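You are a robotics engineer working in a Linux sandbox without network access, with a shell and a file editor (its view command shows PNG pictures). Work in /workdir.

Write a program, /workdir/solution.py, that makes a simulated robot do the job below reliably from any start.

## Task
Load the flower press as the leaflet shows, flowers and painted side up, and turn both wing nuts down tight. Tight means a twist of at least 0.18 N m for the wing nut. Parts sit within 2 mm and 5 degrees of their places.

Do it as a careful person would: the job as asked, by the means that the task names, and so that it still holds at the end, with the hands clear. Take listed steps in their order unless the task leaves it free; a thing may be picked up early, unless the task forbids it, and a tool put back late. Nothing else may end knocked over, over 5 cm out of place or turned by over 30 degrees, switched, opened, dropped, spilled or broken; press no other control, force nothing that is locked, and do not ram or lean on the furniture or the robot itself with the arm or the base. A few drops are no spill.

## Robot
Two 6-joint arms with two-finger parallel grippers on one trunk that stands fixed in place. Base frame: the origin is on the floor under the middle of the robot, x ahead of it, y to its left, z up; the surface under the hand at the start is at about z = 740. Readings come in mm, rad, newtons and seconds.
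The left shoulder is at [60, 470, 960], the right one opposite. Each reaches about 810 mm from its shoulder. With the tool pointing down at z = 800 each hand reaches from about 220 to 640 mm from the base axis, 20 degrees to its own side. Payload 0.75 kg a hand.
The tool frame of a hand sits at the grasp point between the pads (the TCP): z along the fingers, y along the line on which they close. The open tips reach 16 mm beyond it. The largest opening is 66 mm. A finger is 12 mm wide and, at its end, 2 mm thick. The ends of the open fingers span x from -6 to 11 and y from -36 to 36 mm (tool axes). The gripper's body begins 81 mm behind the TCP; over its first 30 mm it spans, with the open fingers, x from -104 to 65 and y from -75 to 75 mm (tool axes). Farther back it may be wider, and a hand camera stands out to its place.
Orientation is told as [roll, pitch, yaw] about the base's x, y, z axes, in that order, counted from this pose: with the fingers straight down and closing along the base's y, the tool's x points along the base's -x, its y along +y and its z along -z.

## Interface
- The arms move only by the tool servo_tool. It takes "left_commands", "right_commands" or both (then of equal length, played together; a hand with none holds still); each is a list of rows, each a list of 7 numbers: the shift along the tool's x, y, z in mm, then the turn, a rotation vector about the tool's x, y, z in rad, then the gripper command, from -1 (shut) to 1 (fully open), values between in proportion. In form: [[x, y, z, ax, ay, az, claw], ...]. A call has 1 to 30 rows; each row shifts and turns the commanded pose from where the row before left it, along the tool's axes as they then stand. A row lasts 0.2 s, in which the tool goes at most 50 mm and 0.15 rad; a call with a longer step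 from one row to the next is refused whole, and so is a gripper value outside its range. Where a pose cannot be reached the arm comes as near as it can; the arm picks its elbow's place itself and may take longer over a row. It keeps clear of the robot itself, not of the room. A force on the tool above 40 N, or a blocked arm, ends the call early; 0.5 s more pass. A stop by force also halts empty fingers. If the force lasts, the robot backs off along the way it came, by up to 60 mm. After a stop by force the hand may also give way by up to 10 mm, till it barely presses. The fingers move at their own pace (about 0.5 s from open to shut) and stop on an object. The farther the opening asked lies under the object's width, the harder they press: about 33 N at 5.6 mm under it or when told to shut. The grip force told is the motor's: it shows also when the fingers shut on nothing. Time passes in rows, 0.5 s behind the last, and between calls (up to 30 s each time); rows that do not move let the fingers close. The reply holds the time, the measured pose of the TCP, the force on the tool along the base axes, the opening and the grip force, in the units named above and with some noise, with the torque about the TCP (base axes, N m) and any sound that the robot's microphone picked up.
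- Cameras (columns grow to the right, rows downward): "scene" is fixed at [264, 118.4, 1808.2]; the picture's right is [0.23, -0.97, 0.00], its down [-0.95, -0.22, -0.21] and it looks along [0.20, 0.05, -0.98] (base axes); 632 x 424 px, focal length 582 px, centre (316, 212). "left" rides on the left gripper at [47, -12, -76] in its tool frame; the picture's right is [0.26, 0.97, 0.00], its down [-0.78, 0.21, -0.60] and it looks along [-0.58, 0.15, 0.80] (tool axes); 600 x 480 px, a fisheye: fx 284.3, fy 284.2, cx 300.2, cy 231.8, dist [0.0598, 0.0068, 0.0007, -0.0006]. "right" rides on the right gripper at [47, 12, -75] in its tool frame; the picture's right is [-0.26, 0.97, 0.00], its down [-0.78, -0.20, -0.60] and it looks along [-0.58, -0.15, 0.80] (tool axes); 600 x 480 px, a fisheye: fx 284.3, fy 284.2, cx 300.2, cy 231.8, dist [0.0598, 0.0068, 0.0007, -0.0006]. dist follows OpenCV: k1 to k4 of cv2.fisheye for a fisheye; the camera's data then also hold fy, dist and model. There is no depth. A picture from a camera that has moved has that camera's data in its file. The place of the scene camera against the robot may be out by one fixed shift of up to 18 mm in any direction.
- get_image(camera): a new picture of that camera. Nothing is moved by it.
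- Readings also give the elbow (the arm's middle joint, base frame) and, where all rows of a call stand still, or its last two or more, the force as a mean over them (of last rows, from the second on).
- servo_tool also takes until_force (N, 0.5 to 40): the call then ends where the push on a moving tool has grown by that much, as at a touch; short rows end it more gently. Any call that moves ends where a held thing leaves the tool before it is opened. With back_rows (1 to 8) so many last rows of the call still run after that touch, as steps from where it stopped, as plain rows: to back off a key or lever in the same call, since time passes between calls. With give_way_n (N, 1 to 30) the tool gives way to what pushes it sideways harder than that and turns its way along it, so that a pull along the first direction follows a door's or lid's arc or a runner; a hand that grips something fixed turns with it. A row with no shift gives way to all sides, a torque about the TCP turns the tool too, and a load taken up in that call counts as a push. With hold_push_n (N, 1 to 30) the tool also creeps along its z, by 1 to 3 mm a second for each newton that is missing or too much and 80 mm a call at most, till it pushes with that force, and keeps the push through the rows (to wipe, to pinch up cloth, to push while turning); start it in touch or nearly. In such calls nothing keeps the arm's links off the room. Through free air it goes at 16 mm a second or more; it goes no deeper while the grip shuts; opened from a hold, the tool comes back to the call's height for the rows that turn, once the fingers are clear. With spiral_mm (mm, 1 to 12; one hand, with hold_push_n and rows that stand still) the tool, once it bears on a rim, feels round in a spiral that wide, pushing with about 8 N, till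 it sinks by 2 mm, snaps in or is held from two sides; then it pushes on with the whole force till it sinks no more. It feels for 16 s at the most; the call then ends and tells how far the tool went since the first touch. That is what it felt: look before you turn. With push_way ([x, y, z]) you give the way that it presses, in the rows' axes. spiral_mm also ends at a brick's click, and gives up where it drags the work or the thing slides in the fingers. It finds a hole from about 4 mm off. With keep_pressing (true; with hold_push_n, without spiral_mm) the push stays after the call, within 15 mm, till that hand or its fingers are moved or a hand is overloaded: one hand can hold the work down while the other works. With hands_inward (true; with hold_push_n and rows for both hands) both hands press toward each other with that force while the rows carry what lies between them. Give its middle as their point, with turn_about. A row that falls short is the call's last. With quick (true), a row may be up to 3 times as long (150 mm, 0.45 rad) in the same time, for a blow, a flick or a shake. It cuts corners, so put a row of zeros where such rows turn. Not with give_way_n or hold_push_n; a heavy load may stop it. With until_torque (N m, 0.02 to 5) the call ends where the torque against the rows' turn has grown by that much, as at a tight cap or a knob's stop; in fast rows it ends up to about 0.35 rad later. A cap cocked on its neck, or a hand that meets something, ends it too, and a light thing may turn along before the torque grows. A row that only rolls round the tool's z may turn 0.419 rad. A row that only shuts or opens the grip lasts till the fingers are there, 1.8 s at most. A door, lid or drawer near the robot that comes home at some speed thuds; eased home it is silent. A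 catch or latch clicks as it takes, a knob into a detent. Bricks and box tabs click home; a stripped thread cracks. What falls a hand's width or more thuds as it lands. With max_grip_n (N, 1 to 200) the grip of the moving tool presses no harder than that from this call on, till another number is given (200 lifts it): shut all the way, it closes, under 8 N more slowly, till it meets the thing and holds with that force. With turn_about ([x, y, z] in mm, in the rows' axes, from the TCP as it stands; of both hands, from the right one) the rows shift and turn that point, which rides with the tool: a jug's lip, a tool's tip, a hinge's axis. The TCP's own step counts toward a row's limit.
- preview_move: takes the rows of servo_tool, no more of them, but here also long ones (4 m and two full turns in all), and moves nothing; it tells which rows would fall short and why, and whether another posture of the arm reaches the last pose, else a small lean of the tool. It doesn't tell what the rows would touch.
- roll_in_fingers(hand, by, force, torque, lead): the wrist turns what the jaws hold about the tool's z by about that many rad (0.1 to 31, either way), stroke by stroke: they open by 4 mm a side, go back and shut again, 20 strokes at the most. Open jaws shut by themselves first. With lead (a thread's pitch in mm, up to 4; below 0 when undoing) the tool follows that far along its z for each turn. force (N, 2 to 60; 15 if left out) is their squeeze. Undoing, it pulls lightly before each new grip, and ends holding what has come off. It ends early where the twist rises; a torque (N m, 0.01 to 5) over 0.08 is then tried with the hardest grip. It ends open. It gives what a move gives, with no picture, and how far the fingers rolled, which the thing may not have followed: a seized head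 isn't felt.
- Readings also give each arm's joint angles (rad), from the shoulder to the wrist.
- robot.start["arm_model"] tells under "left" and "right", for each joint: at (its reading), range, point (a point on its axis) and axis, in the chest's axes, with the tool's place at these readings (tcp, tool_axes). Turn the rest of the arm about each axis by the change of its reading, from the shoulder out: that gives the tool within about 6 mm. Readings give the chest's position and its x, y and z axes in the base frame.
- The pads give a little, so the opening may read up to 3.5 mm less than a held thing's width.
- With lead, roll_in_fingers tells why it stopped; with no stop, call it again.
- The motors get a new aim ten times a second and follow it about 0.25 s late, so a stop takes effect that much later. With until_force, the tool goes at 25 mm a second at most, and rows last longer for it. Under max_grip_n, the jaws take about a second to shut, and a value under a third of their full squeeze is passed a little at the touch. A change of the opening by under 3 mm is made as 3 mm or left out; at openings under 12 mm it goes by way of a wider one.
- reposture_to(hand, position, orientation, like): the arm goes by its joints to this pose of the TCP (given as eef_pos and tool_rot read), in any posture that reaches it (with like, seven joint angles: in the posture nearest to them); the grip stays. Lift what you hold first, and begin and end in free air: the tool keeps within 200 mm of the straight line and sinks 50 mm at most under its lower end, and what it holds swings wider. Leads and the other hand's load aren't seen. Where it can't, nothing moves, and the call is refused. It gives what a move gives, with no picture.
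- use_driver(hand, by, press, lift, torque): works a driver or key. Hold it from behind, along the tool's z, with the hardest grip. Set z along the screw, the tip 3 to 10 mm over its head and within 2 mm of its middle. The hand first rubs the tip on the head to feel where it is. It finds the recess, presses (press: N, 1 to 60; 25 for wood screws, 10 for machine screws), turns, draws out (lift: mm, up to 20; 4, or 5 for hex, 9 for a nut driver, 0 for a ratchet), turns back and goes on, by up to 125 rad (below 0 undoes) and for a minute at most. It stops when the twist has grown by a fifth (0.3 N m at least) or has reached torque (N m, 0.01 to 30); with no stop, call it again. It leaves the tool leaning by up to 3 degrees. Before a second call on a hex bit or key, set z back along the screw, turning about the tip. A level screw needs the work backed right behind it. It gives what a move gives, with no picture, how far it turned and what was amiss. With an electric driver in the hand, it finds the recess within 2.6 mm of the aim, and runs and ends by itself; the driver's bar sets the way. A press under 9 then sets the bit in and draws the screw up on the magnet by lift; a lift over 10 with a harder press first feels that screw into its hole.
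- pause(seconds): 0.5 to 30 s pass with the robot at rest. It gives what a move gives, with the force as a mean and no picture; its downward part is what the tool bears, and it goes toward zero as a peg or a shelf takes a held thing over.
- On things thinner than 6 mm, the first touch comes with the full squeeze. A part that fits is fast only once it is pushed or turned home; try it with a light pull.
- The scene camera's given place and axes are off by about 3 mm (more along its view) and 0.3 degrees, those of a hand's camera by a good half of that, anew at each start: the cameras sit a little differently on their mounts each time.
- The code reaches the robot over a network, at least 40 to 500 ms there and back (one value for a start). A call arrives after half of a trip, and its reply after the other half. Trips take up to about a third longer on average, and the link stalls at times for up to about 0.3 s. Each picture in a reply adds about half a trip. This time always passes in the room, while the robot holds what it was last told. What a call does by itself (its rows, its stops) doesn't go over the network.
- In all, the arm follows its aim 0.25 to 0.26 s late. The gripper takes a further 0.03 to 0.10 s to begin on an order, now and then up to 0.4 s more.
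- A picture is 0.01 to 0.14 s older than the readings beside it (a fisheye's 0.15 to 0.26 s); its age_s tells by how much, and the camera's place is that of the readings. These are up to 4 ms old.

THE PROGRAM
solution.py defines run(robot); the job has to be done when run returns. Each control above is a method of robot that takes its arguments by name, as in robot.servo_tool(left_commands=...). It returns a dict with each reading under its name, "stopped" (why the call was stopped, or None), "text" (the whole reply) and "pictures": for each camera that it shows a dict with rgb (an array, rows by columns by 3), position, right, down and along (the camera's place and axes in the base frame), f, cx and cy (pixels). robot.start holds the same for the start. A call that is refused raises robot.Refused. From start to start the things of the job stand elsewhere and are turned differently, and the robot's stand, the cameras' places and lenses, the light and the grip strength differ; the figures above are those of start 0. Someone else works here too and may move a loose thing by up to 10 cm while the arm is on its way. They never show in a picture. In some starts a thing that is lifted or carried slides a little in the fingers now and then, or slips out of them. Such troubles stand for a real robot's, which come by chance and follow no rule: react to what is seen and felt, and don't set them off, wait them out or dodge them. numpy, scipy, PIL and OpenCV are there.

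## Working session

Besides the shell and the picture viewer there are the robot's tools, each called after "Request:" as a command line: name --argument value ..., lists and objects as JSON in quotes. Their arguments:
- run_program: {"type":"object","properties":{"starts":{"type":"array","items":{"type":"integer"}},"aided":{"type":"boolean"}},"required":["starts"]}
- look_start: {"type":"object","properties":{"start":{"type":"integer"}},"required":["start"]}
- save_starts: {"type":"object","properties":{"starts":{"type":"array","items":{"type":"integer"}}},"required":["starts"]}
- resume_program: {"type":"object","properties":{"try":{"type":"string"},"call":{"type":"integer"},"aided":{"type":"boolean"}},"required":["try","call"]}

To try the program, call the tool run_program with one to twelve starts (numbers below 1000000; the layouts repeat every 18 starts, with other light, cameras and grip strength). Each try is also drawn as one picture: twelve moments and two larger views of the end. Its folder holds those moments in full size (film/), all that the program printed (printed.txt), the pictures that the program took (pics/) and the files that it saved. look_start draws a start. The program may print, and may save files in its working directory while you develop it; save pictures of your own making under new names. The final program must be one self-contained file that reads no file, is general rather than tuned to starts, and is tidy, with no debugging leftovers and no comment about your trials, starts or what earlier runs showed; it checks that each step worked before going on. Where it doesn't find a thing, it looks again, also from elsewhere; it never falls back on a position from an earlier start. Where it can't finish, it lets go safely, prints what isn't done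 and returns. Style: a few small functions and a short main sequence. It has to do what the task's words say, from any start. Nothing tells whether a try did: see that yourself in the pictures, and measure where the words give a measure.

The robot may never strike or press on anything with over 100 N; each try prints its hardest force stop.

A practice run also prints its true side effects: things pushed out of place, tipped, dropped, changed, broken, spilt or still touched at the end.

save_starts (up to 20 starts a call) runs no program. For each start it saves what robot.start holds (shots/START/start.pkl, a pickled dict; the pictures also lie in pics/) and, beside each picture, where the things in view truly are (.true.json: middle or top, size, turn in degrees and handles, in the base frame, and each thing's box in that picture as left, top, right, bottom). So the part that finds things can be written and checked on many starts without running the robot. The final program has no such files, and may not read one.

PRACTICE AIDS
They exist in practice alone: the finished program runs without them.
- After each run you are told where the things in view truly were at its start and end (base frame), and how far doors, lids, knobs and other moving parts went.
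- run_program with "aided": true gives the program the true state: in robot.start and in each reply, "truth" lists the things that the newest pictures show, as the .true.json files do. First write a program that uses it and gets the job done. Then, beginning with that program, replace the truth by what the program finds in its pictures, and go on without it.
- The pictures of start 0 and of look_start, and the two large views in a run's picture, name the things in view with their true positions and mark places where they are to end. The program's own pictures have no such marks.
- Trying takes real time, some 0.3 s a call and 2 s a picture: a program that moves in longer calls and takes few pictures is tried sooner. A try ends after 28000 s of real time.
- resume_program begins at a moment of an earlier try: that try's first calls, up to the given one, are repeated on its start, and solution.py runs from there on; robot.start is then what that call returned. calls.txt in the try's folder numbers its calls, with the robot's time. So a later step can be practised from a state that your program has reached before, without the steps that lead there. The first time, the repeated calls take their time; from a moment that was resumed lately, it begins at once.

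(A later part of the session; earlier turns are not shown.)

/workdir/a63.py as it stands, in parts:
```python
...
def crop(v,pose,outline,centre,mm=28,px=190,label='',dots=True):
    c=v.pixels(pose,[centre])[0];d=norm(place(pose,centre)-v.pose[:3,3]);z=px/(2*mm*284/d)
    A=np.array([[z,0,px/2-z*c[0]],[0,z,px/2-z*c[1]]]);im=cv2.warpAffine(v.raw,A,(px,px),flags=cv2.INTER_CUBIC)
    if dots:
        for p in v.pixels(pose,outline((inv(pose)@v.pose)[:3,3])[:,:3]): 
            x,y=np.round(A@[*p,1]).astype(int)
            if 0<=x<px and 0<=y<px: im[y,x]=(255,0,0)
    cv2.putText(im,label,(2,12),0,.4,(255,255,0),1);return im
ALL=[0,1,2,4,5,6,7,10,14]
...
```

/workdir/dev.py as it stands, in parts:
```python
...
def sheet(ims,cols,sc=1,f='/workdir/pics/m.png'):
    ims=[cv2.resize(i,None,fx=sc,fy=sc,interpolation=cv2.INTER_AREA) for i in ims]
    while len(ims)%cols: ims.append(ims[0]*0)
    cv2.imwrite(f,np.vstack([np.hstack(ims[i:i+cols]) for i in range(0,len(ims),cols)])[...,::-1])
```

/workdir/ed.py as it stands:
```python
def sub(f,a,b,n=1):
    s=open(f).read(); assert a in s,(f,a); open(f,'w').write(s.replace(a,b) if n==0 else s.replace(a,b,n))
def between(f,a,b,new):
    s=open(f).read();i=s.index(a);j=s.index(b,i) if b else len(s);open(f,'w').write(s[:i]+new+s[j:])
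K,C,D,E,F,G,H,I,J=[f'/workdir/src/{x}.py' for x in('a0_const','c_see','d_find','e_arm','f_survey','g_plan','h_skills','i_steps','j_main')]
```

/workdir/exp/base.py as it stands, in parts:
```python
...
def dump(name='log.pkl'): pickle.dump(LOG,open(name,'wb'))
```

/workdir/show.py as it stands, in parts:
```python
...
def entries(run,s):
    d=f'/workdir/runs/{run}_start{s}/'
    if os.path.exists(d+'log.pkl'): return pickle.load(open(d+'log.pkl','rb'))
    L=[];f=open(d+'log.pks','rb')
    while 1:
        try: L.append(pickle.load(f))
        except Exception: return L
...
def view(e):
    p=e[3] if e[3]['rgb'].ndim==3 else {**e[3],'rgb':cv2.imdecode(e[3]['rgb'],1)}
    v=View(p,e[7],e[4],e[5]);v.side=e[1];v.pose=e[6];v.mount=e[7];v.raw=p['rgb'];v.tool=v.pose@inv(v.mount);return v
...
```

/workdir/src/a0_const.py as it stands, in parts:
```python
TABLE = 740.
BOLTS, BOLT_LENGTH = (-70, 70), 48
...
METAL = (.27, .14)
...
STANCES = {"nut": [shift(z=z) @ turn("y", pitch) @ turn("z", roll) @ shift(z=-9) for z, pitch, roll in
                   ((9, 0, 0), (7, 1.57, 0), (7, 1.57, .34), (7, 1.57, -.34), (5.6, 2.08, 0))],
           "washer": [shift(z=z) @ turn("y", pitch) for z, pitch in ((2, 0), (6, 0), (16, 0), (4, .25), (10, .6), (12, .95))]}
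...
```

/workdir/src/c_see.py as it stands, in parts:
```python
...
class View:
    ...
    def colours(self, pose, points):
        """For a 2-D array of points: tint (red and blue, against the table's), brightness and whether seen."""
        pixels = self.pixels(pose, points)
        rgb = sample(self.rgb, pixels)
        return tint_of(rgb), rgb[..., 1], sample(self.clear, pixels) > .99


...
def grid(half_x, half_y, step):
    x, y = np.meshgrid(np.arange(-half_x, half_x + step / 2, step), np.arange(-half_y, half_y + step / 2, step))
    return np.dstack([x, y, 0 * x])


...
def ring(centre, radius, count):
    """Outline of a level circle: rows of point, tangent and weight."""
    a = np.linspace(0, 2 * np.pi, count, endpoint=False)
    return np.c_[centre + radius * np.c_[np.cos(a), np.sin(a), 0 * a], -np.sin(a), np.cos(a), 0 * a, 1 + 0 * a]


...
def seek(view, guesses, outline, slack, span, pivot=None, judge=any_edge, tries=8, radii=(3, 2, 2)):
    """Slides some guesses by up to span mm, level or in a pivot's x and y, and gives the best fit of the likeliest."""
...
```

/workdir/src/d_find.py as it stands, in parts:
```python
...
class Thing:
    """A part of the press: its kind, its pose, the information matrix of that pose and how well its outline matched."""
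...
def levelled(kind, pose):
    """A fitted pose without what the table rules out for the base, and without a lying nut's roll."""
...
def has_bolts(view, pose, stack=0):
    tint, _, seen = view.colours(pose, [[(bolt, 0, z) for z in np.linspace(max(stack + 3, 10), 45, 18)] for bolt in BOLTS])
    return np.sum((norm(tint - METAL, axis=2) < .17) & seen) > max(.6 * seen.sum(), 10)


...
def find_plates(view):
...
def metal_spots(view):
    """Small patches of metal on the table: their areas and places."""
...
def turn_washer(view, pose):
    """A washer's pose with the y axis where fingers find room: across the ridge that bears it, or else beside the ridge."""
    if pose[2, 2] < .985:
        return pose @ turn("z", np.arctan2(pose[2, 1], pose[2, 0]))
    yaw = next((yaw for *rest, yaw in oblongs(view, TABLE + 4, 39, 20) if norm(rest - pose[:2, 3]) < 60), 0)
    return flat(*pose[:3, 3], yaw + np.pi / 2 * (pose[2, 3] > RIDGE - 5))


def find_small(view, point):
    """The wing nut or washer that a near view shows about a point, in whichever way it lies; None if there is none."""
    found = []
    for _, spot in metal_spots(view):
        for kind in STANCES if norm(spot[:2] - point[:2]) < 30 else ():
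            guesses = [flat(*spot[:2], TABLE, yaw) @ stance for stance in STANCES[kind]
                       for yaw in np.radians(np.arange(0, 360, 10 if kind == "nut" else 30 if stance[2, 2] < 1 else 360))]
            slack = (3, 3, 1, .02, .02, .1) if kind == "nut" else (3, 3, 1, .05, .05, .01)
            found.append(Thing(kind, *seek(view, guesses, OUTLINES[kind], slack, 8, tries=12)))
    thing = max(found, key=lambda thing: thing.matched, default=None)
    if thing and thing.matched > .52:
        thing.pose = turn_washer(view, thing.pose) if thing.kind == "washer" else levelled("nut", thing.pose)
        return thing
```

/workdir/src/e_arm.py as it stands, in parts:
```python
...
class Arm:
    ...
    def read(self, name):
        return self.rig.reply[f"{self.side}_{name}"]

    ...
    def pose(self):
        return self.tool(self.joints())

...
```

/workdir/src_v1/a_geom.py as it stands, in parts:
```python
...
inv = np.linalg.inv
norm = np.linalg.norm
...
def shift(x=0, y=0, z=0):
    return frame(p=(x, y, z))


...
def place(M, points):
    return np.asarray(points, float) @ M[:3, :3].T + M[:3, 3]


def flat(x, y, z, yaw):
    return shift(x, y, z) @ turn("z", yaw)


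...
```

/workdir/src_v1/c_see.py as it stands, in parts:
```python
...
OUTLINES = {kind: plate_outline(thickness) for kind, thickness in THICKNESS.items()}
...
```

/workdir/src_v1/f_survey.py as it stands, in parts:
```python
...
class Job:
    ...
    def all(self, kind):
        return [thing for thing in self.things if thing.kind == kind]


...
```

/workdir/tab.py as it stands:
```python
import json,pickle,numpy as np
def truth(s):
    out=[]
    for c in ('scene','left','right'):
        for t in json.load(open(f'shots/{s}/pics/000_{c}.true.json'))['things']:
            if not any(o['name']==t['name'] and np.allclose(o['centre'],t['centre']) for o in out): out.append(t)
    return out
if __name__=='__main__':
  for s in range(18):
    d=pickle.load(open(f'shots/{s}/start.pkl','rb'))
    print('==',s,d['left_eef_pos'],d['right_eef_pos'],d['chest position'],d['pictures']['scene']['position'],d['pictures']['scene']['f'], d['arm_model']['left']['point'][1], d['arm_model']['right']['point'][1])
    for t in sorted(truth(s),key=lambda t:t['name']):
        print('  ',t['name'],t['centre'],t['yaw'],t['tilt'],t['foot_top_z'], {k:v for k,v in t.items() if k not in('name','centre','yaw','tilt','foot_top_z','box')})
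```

View /workdir/pics/m.png

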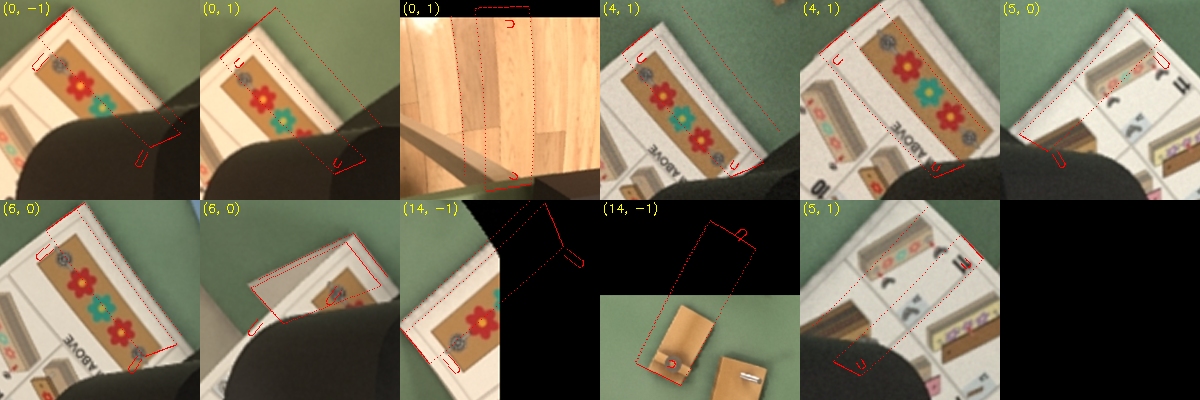

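```bash
cd /workdir; cat > p2.py <<'E'
from ed import *
between(D,'def has_bolts','def kind_of_plate','''def has_bolts(view, pose, stack=0):
    """Whether metal shows where the bolts would stand, on a top that is in view and of another colour."""
    bolts, _, seen = view.colours(pose, [[(bolt, 0, z) for z in np.linspace(max(stack + 3, 10), 45, 18)] for bolt in BOLTS])
    top, _, shown = view.colours(pose @ shift(z=stack), grid(81, 21, 6))
    return (np.sum((norm(bolts - METAL, axis=2) < .17) & seen) > max(.6 * seen.sum(), 10)
            and np.mean((norm(top - METAL, axis=2) > .15) & (norm(top, axis=2) > .17) & shown) > .6)


''')
E
python p2.py; cat > a86.py <<'E'
from a63 import *
import collections
S=pickle.load(open('sweeps.pkl','rb'));R=collections.defaultdict(list)
for k in [k for k in S if k[1]==-1]:
    done=set()
    for e in S[k][:8]+S[k][8:11]:
        v=view(e)
        for p in find_plates(v):
            if p.kind in done: continue
            done.add(p.kind)
            top,_,shown=v.colours(p.pose,grid(81,21,6))
            R[p.kind].append((*np.median(top[shown],0),np.mean(((norm(top - METAL, axis=2) > .15) & (norm(top, axis=2) > .17))[shown])))
for k,v in R.items(): print(k,len(v),np.min(v,0),np.max(v,0))
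E
python a86.py & sed -i 's/^    G=\[\]$/    print(k,[(round(norm(f.pose[:2,3]-B["centre"][:2])),round(float(f.matched),2)) for f in F if norm(f.pose[:2,3]-B["centre"][:2])>15],len(F),end=" ");continue\n    G=[]/' a84.py; python a84.py 0; wait
```

```text
base 10 [ 0.42 -0.21  0.95] [ 0.46 -0.17  0.99]
daisy 10 [-0.04  0.36  0.69] [-0.    0.4   0.82]
fern 10 [0.48 0.25 0.82] [0.56 0.27 0.96]
pad 10 [ 0.45 -0.17  1.  ] [ 0.49 -0.16  1.  ]
violet 10 [ 0.23 -0.36  0.93] [ 0.31 -0.26  0.97]
board 6 [ 0.42 -0.17  0.98] [ 0.45 -0.11  0.99]
(0, -1) [] 3 (0, 1) [] 4 (1, 0) [] 4 (2, -1) [] 3 (4, -1) [] 3 (4, 1) [] 3 (5, 0) [] 4 (6, -1) [] 3 (6, 1) [] 2 (7, 0) [] 5 (9, -1) [] 3 (10, -1) [] 4 (10, 1) [] 4 (14, 0) [] 4 
```

```bash
cd /workdir; python - <<'E'
from ed import *
sub(D,'(norm(top, axis=2) > .17) & shown) > .6)','(norm(top, axis=2) > .17) & shown) > .5)')
E
cat > a87.py <<'E'
from a63 import *
def right(p,t):
    c=place(p,(0,0,9));tilt=np.degrees(np.arccos(p[2,2]))
    dy=(np.degrees(np.arctan2(p[1,1],p[0,1]))-t['yaw']+90)%180-90
    return norm(c[:2]-t['centre'][:2])<10 and abs(tilt-t['tilt'])<12 and abs(dy)<8
if __name__=='__main__':
  part=int(sys.argv[1]);rng=np.random.default_rng(0);t0=time.time();ims=[];M=[]
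  D=pickle.load(open('nuts1.pkl','rb'))[part::2]
  for s,e,t in D:
    v=view(e);c=np.array(t['centre'][:2])+rng.uniform(-8,8,2);f=find_small(v,c)
    d=norm(v.pose[:3,3]-t['centre'])
    ok=f and f.kind=='nut' and right(f.pose,t)
    if ok: M.append(f.matched)
    else:
        print(s,round(d),t['tilt'],t['foot_top_z'],f and (f.kind,round(f.matched,2),round(np.degrees(np.arccos(f.pose[2,2])))))
        ims.append(crop(v,f.pose if f else shift(*t['centre']),f and f.outline,(0,0,5),35,150,f'{s} {d:.0f}',bool(f)))
  print(len(D),np.sort(M)[:6],np.median(M),(time.time()-t0)/len(D));pickle.dump(ims,open(f'r{part}.pkl','wb'))
E
(python a87.py 0 >o1 2>&1 & python a87.py 1 > o2 2>&1; wait); cat o1 o2; python -c "
from dev import *
sheet(sum([pickle.load(open(f'r{k}.pkl','rb')) for k in (0,1)],[]),8)"
```

```text
6 157 0 [740.0, 758.0] None
7 174 119 [735.0, 756.0] None
7 224 119 [735.0, 756.0] None
7 228 119 [735.0, 756.0] None
7 221 119 [735.0, 756.0] ('nut', np.float64(0.54), 90)
7 227 119 [735.0, 756.0] None
7 219 119 [735.0, 756.0] None
7 221 119 [735.0, 756.0] None
7 178 119 [735.0, 756.0] None
7 181 119 [735.0, 756.0] ('washer', np.float64(0.53), 54)
7 184 119 [735.0, 756.0] None
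10 162 0 [740.0, 758.0] ('washer', np.float64(0.68), 57)
87 [0.54 0.57 0.58 0.58 0.58 0.58] 0.6769911504424779 0.6074457579645617
7 167 119 [735.0, 756.0] None
7 226 119 [735.0, 756.0] None
7 219 119 [735.0, 756.0] None
7 224 119 [735.0, 756.0] None
7 222 119 [735.0, 756.0] None
7 227 119 [735.0, 756.0] None
7 216 119 [735.0, 756.0] ('nut', np.float64(0.56), 90)
7 171 119 [735.0, 756.0] None
7 176 119 [735.0, 756.0] None
87 [0.54 0.54 0.54 0.59 0.59 0.6 ] 0.6441075514874142 0.6118089988313872
```

View /workdir/pics/m.png

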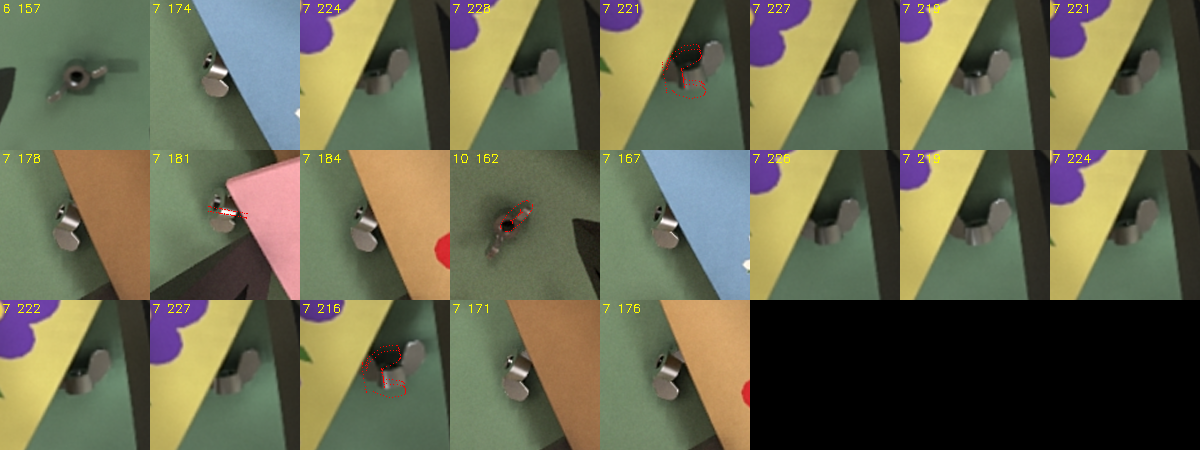

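```bash
cd /workdir; cat > a88.py <<'E'
from a63 import *
D=pickle.load(open('nuts1.pkl','rb'));A=[]
for s,e,t in D:
    if t['tilt']==0:
        v=view(e);c=np.array(t['centre'][:2])
        sp=[(round(a),(p[:2]-c).round()) for a,p in metal_spots(v) if norm(p[:2]-c)<30]
        G=[flat(*c,TABLE,y)@S for S in STANCES['nut'] for y in np.radians(np.arange(0,360,10))]
        p,_,m=seek(v,G,nut_outline,(3,3,1,.02,.02,.1),8,tries=12)
        tint,light,_=v.colours(p,[[(x,y,8) for x,y in((5,0),(-5,0),(0,5),(0,-5),(3.5,3.5),(-3.5,3.5))]+[(0,y,17) for y in(-14,14)]])
        A.append((s,round(norm(v.pose[:3,3]-t['centre'])),sp,round(m,2),(p[:2,3]-c).round(),np.median(tint[0],0),np.median(light)))
for a in A[::max(len(A)//22,1)]: print(*a)
print([a for a in A if not a[2]])
E
python a88.py
```

```text
0 162 [(78, array([3., 1.]))] 0.69 [ 2. -0.] [0.25 0.12] 0.7189646
0 190 [(68, array([2., 2.]))] 0.72 [2. 1.] [0.22 0.11] 0.75989485
1 162 [(69, array([-4.,  6.]))] 0.67 [-6.  3.] [0.24 0.1 ] 0.7200376
1 166 [(71, array([-4.,  3.]))] 0.71 [-5.  3.] [0.23 0.09] 0.89680016
1 174 [(64, array([-3.,  3.]))] 0.69 [-3.  3.] [0.23 0.1 ] 0.93665886
1 170 [(68, array([-4.,  4.]))] 0.6 [-4.  3.] [0.23 0.11] 0.9424805
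1 133 [(62, array([-2.,  3.]))] 0.72 [-3.  3.] [0.21 0.12] 1.0932862
1 171 [(74, array([-3.,  3.]))] 0.73 [-3.  3.] [0.22 0.1 ] 0.96005
1 171 [(71, array([-2.,  3.]))] 0.62 [-3.  3.] [0.23 0.1 ] 0.95339257
1 136 [(68, array([-1.,  3.]))] 0.71 [-3.  3.] [0.21 0.12] 1.0898578
1 222 [(45, array([-5., -3.]))] 0.72 [-3.  1.] [0.2  0.08] 0.8714423
1 227 [(54, array([-4., -5.]))] 0.69 [-2.  0.] [0.19 0.09] 0.8329754
1 180 [(72, array([-3.,  2.]))] 0.7 [-4.  3.] [0.22 0.1 ] 0.9542333
1 166 [(64, array([1., 1.]))] 0.69 [-3.  3.] [0.22 0.11] 0.99901474
1 194 [(78, array([-1.,  3.]))] 0.75 [-3.  3.] [0.23 0.09] 0.8877741
1 184 [(79, array([-3.,  3.]))] 0.62 [-4.  3.] [0.24 0.09] 0.9197494
1 169 [(68, array([-4.,  3.]))] 0.6 [-4.  3.] [0.24 0.11] 0.9545246
1 197 [(77, array([-3.,  3.]))] 0.61 [-3.  3.] [0.25 0.1 ] 0.878086
1 171 [(65, array([-10.,   3.]))] 0.76 [-5.  4.] [0.21 0.19] 1.5817113
2 168 [(68, array([ 1., -5.]))] 0.6 [-2. -4.] [0.22 0.09] 0.80941683
2 202 [(67, array([-5., -1.]))] 0.78 [-4. -1.] [0.2 0.1] 0.8010941
5 161 [(80, array([-4.,  2.]))] 0.77 [-5.  1.] [0.21 0.17] 0.81555086
6 153 [(77, array([ 5., -1.]))] 0.62 [ 1. -2.] [0.24 0.06] 0.8381603
6 201 [(81, array([ 3., -2.]))] 0.67 [ 1. -2.] [0.22 0.11] 0.9532677
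10 194 [(71, array([-3., -3.]))] 0.62 [-4. -2.] [0.19 0.12] 1.04639
10 198 [(74, array([-3., -1.]))] 0.63 [-3. -1.] [0.18 0.12] 1.1385297
10 196 [(73, array([-3., -2.]))] 0.62 [-4. -2.] [0.19 0.12] 1.0542045
10 197 [(72, array([-3., -2.]))] 0.66 [-3. -2.] [0.19 0.13] 1.0986955
10 195 [(74, array([-3., -1.]))] 0.62 [-3. -1.] [0.19 0.13] 1.0778384
10 198 [(72, array([-3., -2.]))] 0.66 [-4. -2.] [0.18 0.13] 1.0772557
10 196 [(73, array([-3., -1.]))] 0.64 [-4. -1.] [0.19 0.12] 1.0589671
10 198 [(72, array([-4., -1.]))] 0.6 [-4. -2.] [0.18 0.12] 1.0785856
10 189 [(69, array([-3., -3.]))] 0.64 [-3. -2.] [0.19 0.12] 1.0606985
[]
```

```bash
cd /workdir; cat > a89.py <<'E'
from a63 import *
def raw(view,spot):
    out=[]
    for kind,sel in(('nut',slice(None)),('washer',slice(0,3)),('washer',slice(3,None))):
        guesses=[flat(*spot[:2],TABLE,yaw)@st for st in STANCES[kind][sel] for yaw in np.radians(np.arange(0,360,10 if kind=='nut' else 30 if st[2,2]<1 else 360))]
        out.append(seek(view,guesses,OUTLINES[kind],(3,3,1,.02,.02,.1) if kind=='nut' else (3,3,1,.05,.05,.01),8,tries=12))
    return out
R=[];rng=np.random.default_rng(int(sys.argv[1]))
for s in ALL[int(sys.argv[1])::2]:
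    T={};P=[];n={'nut':0,'washer':0,'none':0}
    L=entries('026',s);C=[]
    for e in L:
        if e[0]=='truth' and e[1]: TT=e[1]
        if e[0]=='pic' and e[6][2,3]<1000 and not 45<e[5]<56: C.append((e,TT))
    for i in rng.permutation(len(C))[:60]:
        e,TT=C[i];v=view(e)
        for a,p in metal_spots(v):
            d=norm(p-v.pose[:3,3])
            if p[0]>730 or d>290: continue
            if any(t['size'][0]==170 and np.all(abs(place(inv(flat(*t['centre'],np.radians(t['yaw']))),p)[:2])<(110,60) if t['name']=='press base' else abs(place(inv(flat(*t['centre'],np.radians(t['yaw']))),p)[:2])<(90,32)) for t in TT): continue
            near=[t for t in TT if t['name'] in('washer','wing nut') and norm(p[:2]-t['centre'][:2])<35]
            k='none' if not near else near[0]['name'].split()[-1]
            if near and near[0]['centre'][2]>760 or n[k]>=(12 if k=='none' else 7): continue
            n[k]+=1;o=raw(v,p);b=max(range(3),key=lambda i:o[i][2])
            R.append((k,s,p,d,[x[2] for x in o],o[1][0][2,3],crop(v,o[b][0],OUTLINES['washer' if b else 'nut'],(0,0,0),35,130,f'{o[0][2]:.2f} {o[1][2]:.2f} {o[2][2]:.2f}')))
pickle.dump(R,open(f'r{sys.argv[1]}.pkl','wb'))
E
(python a89.py 0 >o1 2>&1 & python a89.py 1 > o2 2>&1; wait); cat o1 o2; python -c "
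from dev import *
R=sum([pickle.load(open(f'r{k}.pkl','rb')) for k in (0,1)],[])
for k in('nut','washer','none'):
    A=np.array([r[4]+[r[5]] for r in R if r[0]==k]);print(k,len(A));print(np.percentile(A,[0,10,50,90,100],0))
sheet([r[6] for r in sorted([r for r in R if r[0]=='none'],key=lambda r:-max(r[4]))[:24]]+[r[6] for r in sorted([r for r in R if r[0]=='washer'],key=lambda r:r[4][1])[:12]]+[r[6] for r in sorted([r for r in R if r[0]=='nut'],key=lambda r:r[4][0])[:12]],12)"
```

```text
nut 54
[[  0.39   0.28   0.34 741.89]
 [  0.52   0.34   0.41 741.97]
 [  0.66   0.41   0.49 746.01]
 [  0.76   0.51   0.57 756.01]
 [  0.87   0.53   0.63 756.21]]
washer 56
[[  0.29   0.46   0.37 745.81]
 [  0.33   0.64   0.49 746.17]
 [  0.39   0.73   0.62 755.73]
 [  0.51   0.84   0.77 756.01]
 [  0.57   0.88   0.88 756.35]]
none 100
[[  0.24   0.16   0.17 741.7 ]
 [  0.38   0.22   0.33 741.89]
 [  0.51   0.32   0.47 746.01]
 [  0.61   0.43   0.56 755.98]
 [  0.67   0.56   0.88 756.52]]
```

View /workdir/pics/m.png

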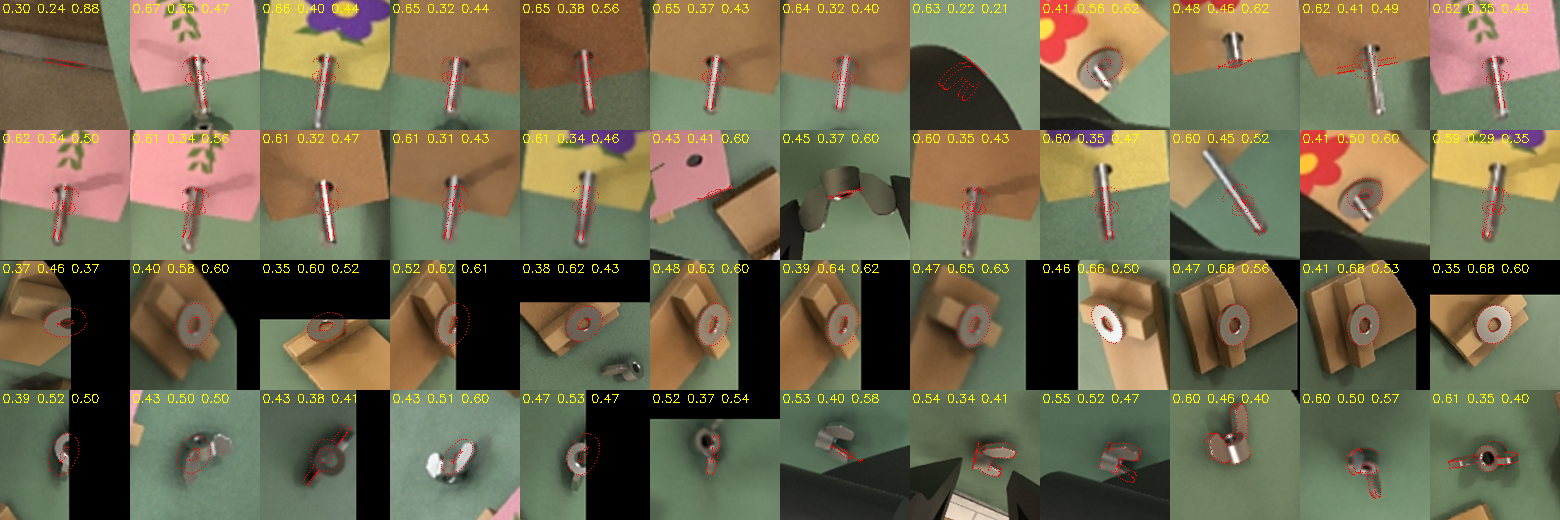

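```bash
cd /workdir; cat > p3.py <<'E'
from ed import *
between(D,'def find_small',None,'''def metal_share(view, kind, pose):
    """How much of a washer's or a wing nut's body shows as metal."""
    wings = [(0, side * y, z) for side in (1, -1) for y, z in ((8, 6), (11, 7), (10, 11), (14, 10), (12, 15), (15, 15))]
    body = ring((0, 0, -1), 6.2, 24)[:, :3] if kind == "washer" else np.vstack([ring((0, 0, 4), 5, 12)[:, :3], wings])
    tint, _, seen = view.colours(pose, body[None])
    return np.mean(np.clip((.25 - norm(tint - METAL, axis=2)) / .1, 0, 1)[seen]) if seen.any() else 0


def find_small(view, point):
    """The wing nut or washer that a near view shows about a point, in whichever way it lies; None if there is none."""
    found = []
    for _, spot in metal_spots(view):
        for kind in STANCES if norm(spot[:2] - point[:2]) < 30 else ():
            guesses = [flat(*spot[:2], TABLE, yaw) @ stance for stance in STANCES[kind]
                       for yaw in np.radians(np.arange(0, 360, 10 if kind == "nut" else 30 if stance[2, 2] < 1 else 360))]
            guesses = [pose for pose in guesses if kind == "nut" or (view.pose - pose)[:3, 3] @ pose[:3, 2] > .5 * norm((view.pose - pose)[:3, 3])]
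            slack = (3, 3, 1, .02, .02, .1) if kind == "nut" else (3, 3, 1, .05, .05, .01)
            pose, information, matched = seek(view, guesses, OUTLINES[kind], slack, 8, tries=12)
            found.append(Thing(kind, pose, information, matched * metal_share(view, kind, pose)))
    thing = max(found, key=lambda thing: thing.matched, default=None)
    if thing and thing.matched > .45:
        thing.pose = turn_washer(view, thing.pose) if thing.kind == "washer" else levelled("nut", thing.pose)
        return thing
''')
s=open('a89.py').read()
s=s.replace("        out.append(seek(view,guesses,OUTLINES[kind],(3,3,1,.02,.02,.1) if kind=='nut' else (3,3,1,.05,.05,.01),8,tries=12))",
"""        guesses=[pose for pose in guesses if kind == "nut" or (view.pose - pose)[:3, 3] @ pose[:3, 2] > .5 * norm((view.pose - pose)[:3, 3])] or guesses[:1]
        p,i,m=seek(view,guesses,OUTLINES[kind],(3,3,1,.02,.02,.1) if kind=='nut' else (3,3,1,.05,.05,.01),8,tries=12);out.append((p,i,m*metal_share(view,kind,p)))""")
s=s.replace("if p[0]>730 or d>290: continue","if p[0]>730 or d>240 or not v.colours(shift(*p),ring(0,20,8)[None,:,:3])[2].all(): continue").replace('[:60]','[:90]')
open('a89.py','w').write(s)
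E
python p3.py; (python a89.py 0 >o1 2>&1 & python a89.py 1 > o2 2>&1; wait); cat o1 o2; cat > a90.py <<'E'
from dev import *
R=sum([pickle.load(open(f'r{k}.pkl','rb')) for k in (0,1)],[])
for k in('nut','washer','none'):
    A=np.array([r[4]+[r[5]] for r in R if r[0]==k]);print(k,len(A));print(np.percentile(A,[0,10,50,90,100],0))
print([(round(r[3]),round(r[5]),np.round(r[4],2)) for r in R if r[0]=='washer' and (r[5]<753 or r[4][2]>r[4][1])])
sheet([r[6] for r in sorted([r for r in R if r[0]=='none'],key=lambda r:-max(r[4]))[:12]]+[r[6] for r in sorted([r for r in R if r[0]=='washer'],key=lambda r:r[4][1])[:12]]+[r[6] for r in sorted([r for r in R if r[0]=='nut'],key=lambda r:r[4][0])[:12]],12)
E
python a90.py
```

```text
nut 49
[[  0.13   0.1    0.06 741.89]
 [  0.2    0.12   0.12 741.96]
 [  0.52   0.2    0.27 745.94]
 [  0.71   0.3    0.37 748.18]
 [  0.82   0.34   0.44 756.05]]
washer 49
[[  0.     0.26   0.43 742.05]
 [  0.     0.68   0.5  746.3 ]
 [  0.06   0.75   0.62 755.69]
 [  0.27   0.86   0.81 756.04]
 [  0.41   0.88   0.88 756.17]]
none 24
[[  0.     0.     0.03 741.55]
 [  0.02   0.03   0.05 741.93]
 [  0.23   0.15   0.21 742.34]
 [  0.45   0.22   0.34 745.97]
 [  0.48   0.29   0.36 746.16]]
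[(131, 746, array([0.22, 0.44, 0.44])), (157, 756, array([0.04, 0.76, 0.82])), (219, 756, array([0.01, 0.84, 0.88])), (231, 746, array([0.37, 0.71, 0.59])), (233, 746, array([0.25, 0.68, 0.62])), (156, 755, array([0.  , 0.87, 0.88])), (239, 746, array([0.32, 0.72, 0.59])), (201, 742, array([0.34, 0.26, 0.54])), (237, 746, array([0.02, 0.74, 0.62]))]
```

View /workdir/pics/m.png

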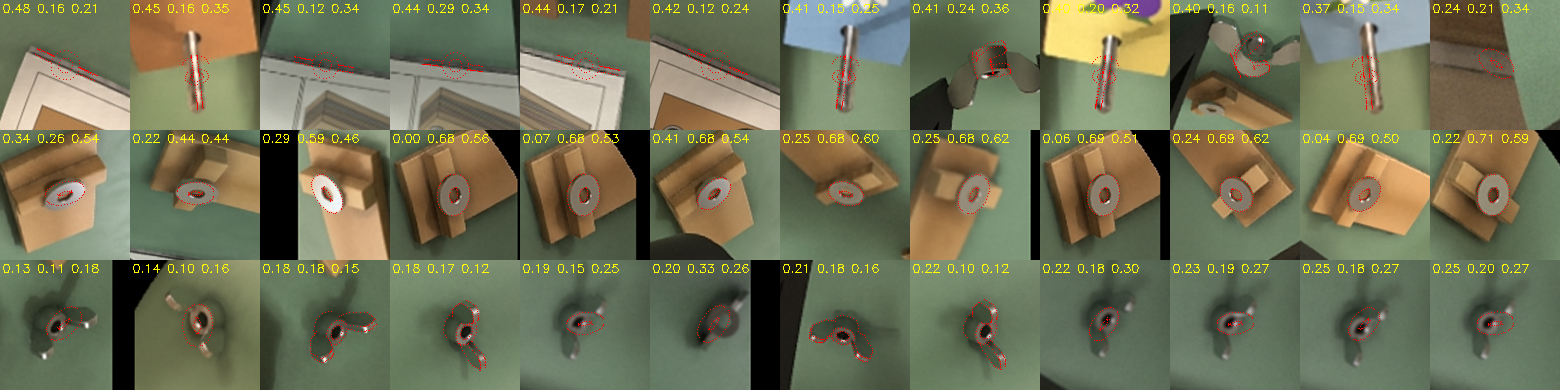

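```bash
cd /workdir; cat > p4.py <<'E'
from ed import *
between(D,'def metal_share','def find_small','''def metal_share(view, kind, pose):
    """How much of a washer's face, or of the top of a wing nut's hub, shows as metal."""
    body = ring((0, 0, 0), 6.2, 24) if kind == "washer" else ring((0, 0, 8 if pose[2, 2] > .7 else 4), 4.7, 24)
    tint, _, seen = view.colours(pose, body[None, :, :3])
    return np.mean((norm(tint - METAL, axis=2) < .2) & (norm(tint, axis=2) > .12) & seen)


''')
E
python p4.py;(python a89.py 0 >o1 2>&1 & python a89.py 1 > o2 2>&1; wait); cat o1 o2; python a90.py
```

```text
nut 49
[[  0.31   0.08   0.12 741.89]
 [  0.5    0.13   0.15 741.96]
 [  0.63   0.19   0.25 745.94]
 [  0.75   0.3    0.37 748.18]
 [  0.82   0.33   0.44 756.05]]
washer 49
[[  0.     0.31   0.43 742.05]
 [  0.     0.68   0.5  746.3 ]
 [  0.     0.75   0.62 755.69]
 [  0.39   0.86   0.81 756.04]
 [  0.43   0.88   0.88 756.17]]
none 24
[[  0.     0.     0.03 741.55]
 [  0.06   0.03   0.04 741.93]
 [  0.31   0.15   0.22 742.34]
 [  0.38   0.24   0.35 745.97]
 [  0.47   0.31   0.41 746.16]]
[(131, 746, array([0.27, 0.44, 0.44])), (157, 756, array([0.  , 0.76, 0.82])), (219, 756, array([0.  , 0.84, 0.88])), (231, 746, array([0.42, 0.71, 0.59])), (233, 746, array([0.36, 0.68, 0.62])), (156, 755, array([0.  , 0.87, 0.88])), (239, 746, array([0.25, 0.72, 0.59])), (201, 742, array([0.37, 0.31, 0.54])), (237, 746, array([0.  , 0.74, 0.62]))]
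```

View /workdir/pics/m.png

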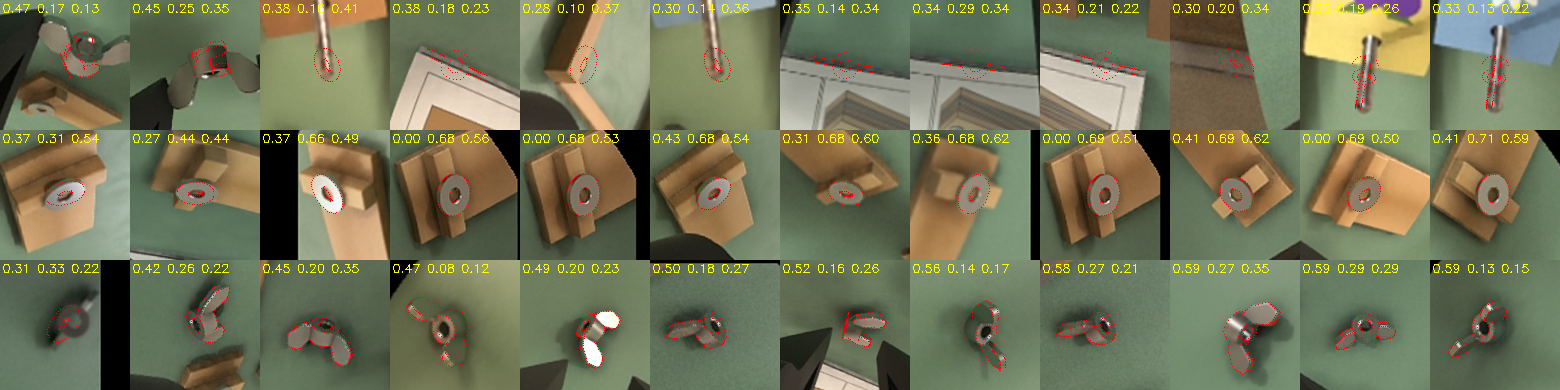

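```bash
cd /workdir; grep -h "SUNK nut" runs/025_start8/notes.txt runs/026_*/notes.txt | head; grep -h "^nut" runs/025_start8/notes.txt | cut -c1-120 | sed -n '1~4p' | head -8; grep -h "SUNK washer" runs/026_*/notes.txt | cut -c1-40 | tr '\n' ';'; sed -n 1,39p exp/e14.py
```

```text
SUNK nut [3.15] [-2.3, 3.1, -0.6]
nut [0.5 0.7 0.6] in tool [-1.3 -1.2 52.5] -0.42 0.78 [([275.0, -2.0, 771.0], 84.0), ([268.0, -72.0, 803.0], 66.0)]
nut [0.4 0.2 1.5] in tool [-1.4 -0.1 20.6] 1.3 0.48 [([274.0, -2.0, 771.0], 84.0), ([266.0, -72.0, 801.0], 163.0)]
nut [-0.5  0.5  6.4] in tool [-0.3  0.2 18.1] -0.86 0.59 [([274.0, 0.0, 771.0], 83.0), ([283.0, 70.0, 806.0], -142.0), (
nut [-0.1  0.5  5.7] in tool [ 0.9  0.2 18.1] -0.82 0.61 [([275.0, 0.0, 771.0], 82.0), ([284.0, 70.0, 804.0], -142.0), (
nut [-0.1  0.5  4. ] in tool [-0.3  0.  17.8] -0.82 0.56 [([275.0, 0.0, 771.0], 82.0), ([285.0, 70.0, 802.0], -141.0), (
nut [-0.8  1.   1.5] in tool [-1.5  0.6 20.5] 0.71 0.74 [([276.0, 0.0, 771.0], 82.0), ([286.0, 70.0, 801.0], -53.0), ([2
SUNK washer [5.03] [-1.0, 1.1, 0.2];SUNK washer [4.01] [-2.1, 5.0, -2.1];SUNK washer [4.73] [-5.0, 15.3, -2.1];SUNK washer [6.43] [2.3, -3.9, -1.0];SUNK washer [-1.05] [-0.3, 3.5, 0.6];SUNK washer [1.59] [-6.5, 17.9, -0.2];SUNK washer [6.61] [-6.4, 15.4, -1.3];SUNK washer [6.49] [-3.4, 8.5, -1.1];SUNK washer [5.6] [-0.5, -0.8, -1.2];SUNK washer [3.36] [-3.3, 5.2, 0.4];SUNK washer [7.22] [-0.7, 1.0, -1.5];SUNK washer [4.17] [-4.6, -9.9, -1.4];SUNK washer [7.03] [-3.2, 7.3, -1.3];SUNK washer [6.17] [-2.0, 3.9, -1.8];SUNK washer [7.79] [0.3, -0.4, -1.7];SUNK washer [4.08] [5.3, -11.4, 1.0];SUNK washer [5.89] [-1.5, 3.7, -0.3];

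def body(robot):
    job = Job(robot)
    restore(job, "/workdir/runs/017_start8/state_103.pkl")
    side, held, goal = pickle.load(open("/workdir/runs/017_start8/nut.pkl", "rb"))
    arm = job.arms[side == "right"]
    arm.load, arm.held, arm.grasp = job.all("nut")[0], held, nut_grasps(None)[0]
    in_hand(arm)
    line_up(arm, goal @ inv(arm.held), place(arm.held, [(0, 0, 0)]))
    q = arm.joints()
    q[1] = arm.solve(goal @ inv(arm.held))[1] + .015
    arm.move(arm.tool(q), pace=.04, touching=True)
    status(arm, "dipped")
    for stroke in range(18):
        arm.send([arm.joints() + sag(arm.joints()) + .025 * DIP] * 3)
        for k in range(4):
            stopped = roll(arm, np.pi / 4, .14, until_torque=.15)
            lag = arm.aim[5] - arm.joints()[5]
            if k == 3 or stopped or lag > .015:
                status(arm, f"rolled {stroke} {k}")
            if stopped or lag > .025:
                note(arm.rig.reply["text"][:600])
                see_nut(arm, arm.pose() @ arm.held)
                save(job)
                pickle.dump((side, arm.held), open("nut.pkl", "wb"))
                return
        pose = arm.pose() @ arm.held
        pose = flat(*pose[:3, 3], heading(pose))
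        arm.send([arm.joints() + sag(arm.joints())] * 2)
        arm.grip(48, 200)
        roll(arm, -np.pi)
        pose = see_nut(arm, pose @ turn("z", np.pi))
        goal = flat(*pose[:3, 3], heading(pose)) @ Grasp((PINCH[0], 0, 12), 34, 0, 180).pose
        goal = min((goal, goal @ turn("z", np.pi)), key=lambda M: abs(arm.solve(M)[5] + np.pi / 2))
        arm.settle(goal, 1, pace=.3)
        arm.grip(0, 25)
        arm.held = inv(arm.pose()) @ pose
        note("  held", arm.held[:3, 3].round(1), arm.read("width"))
```

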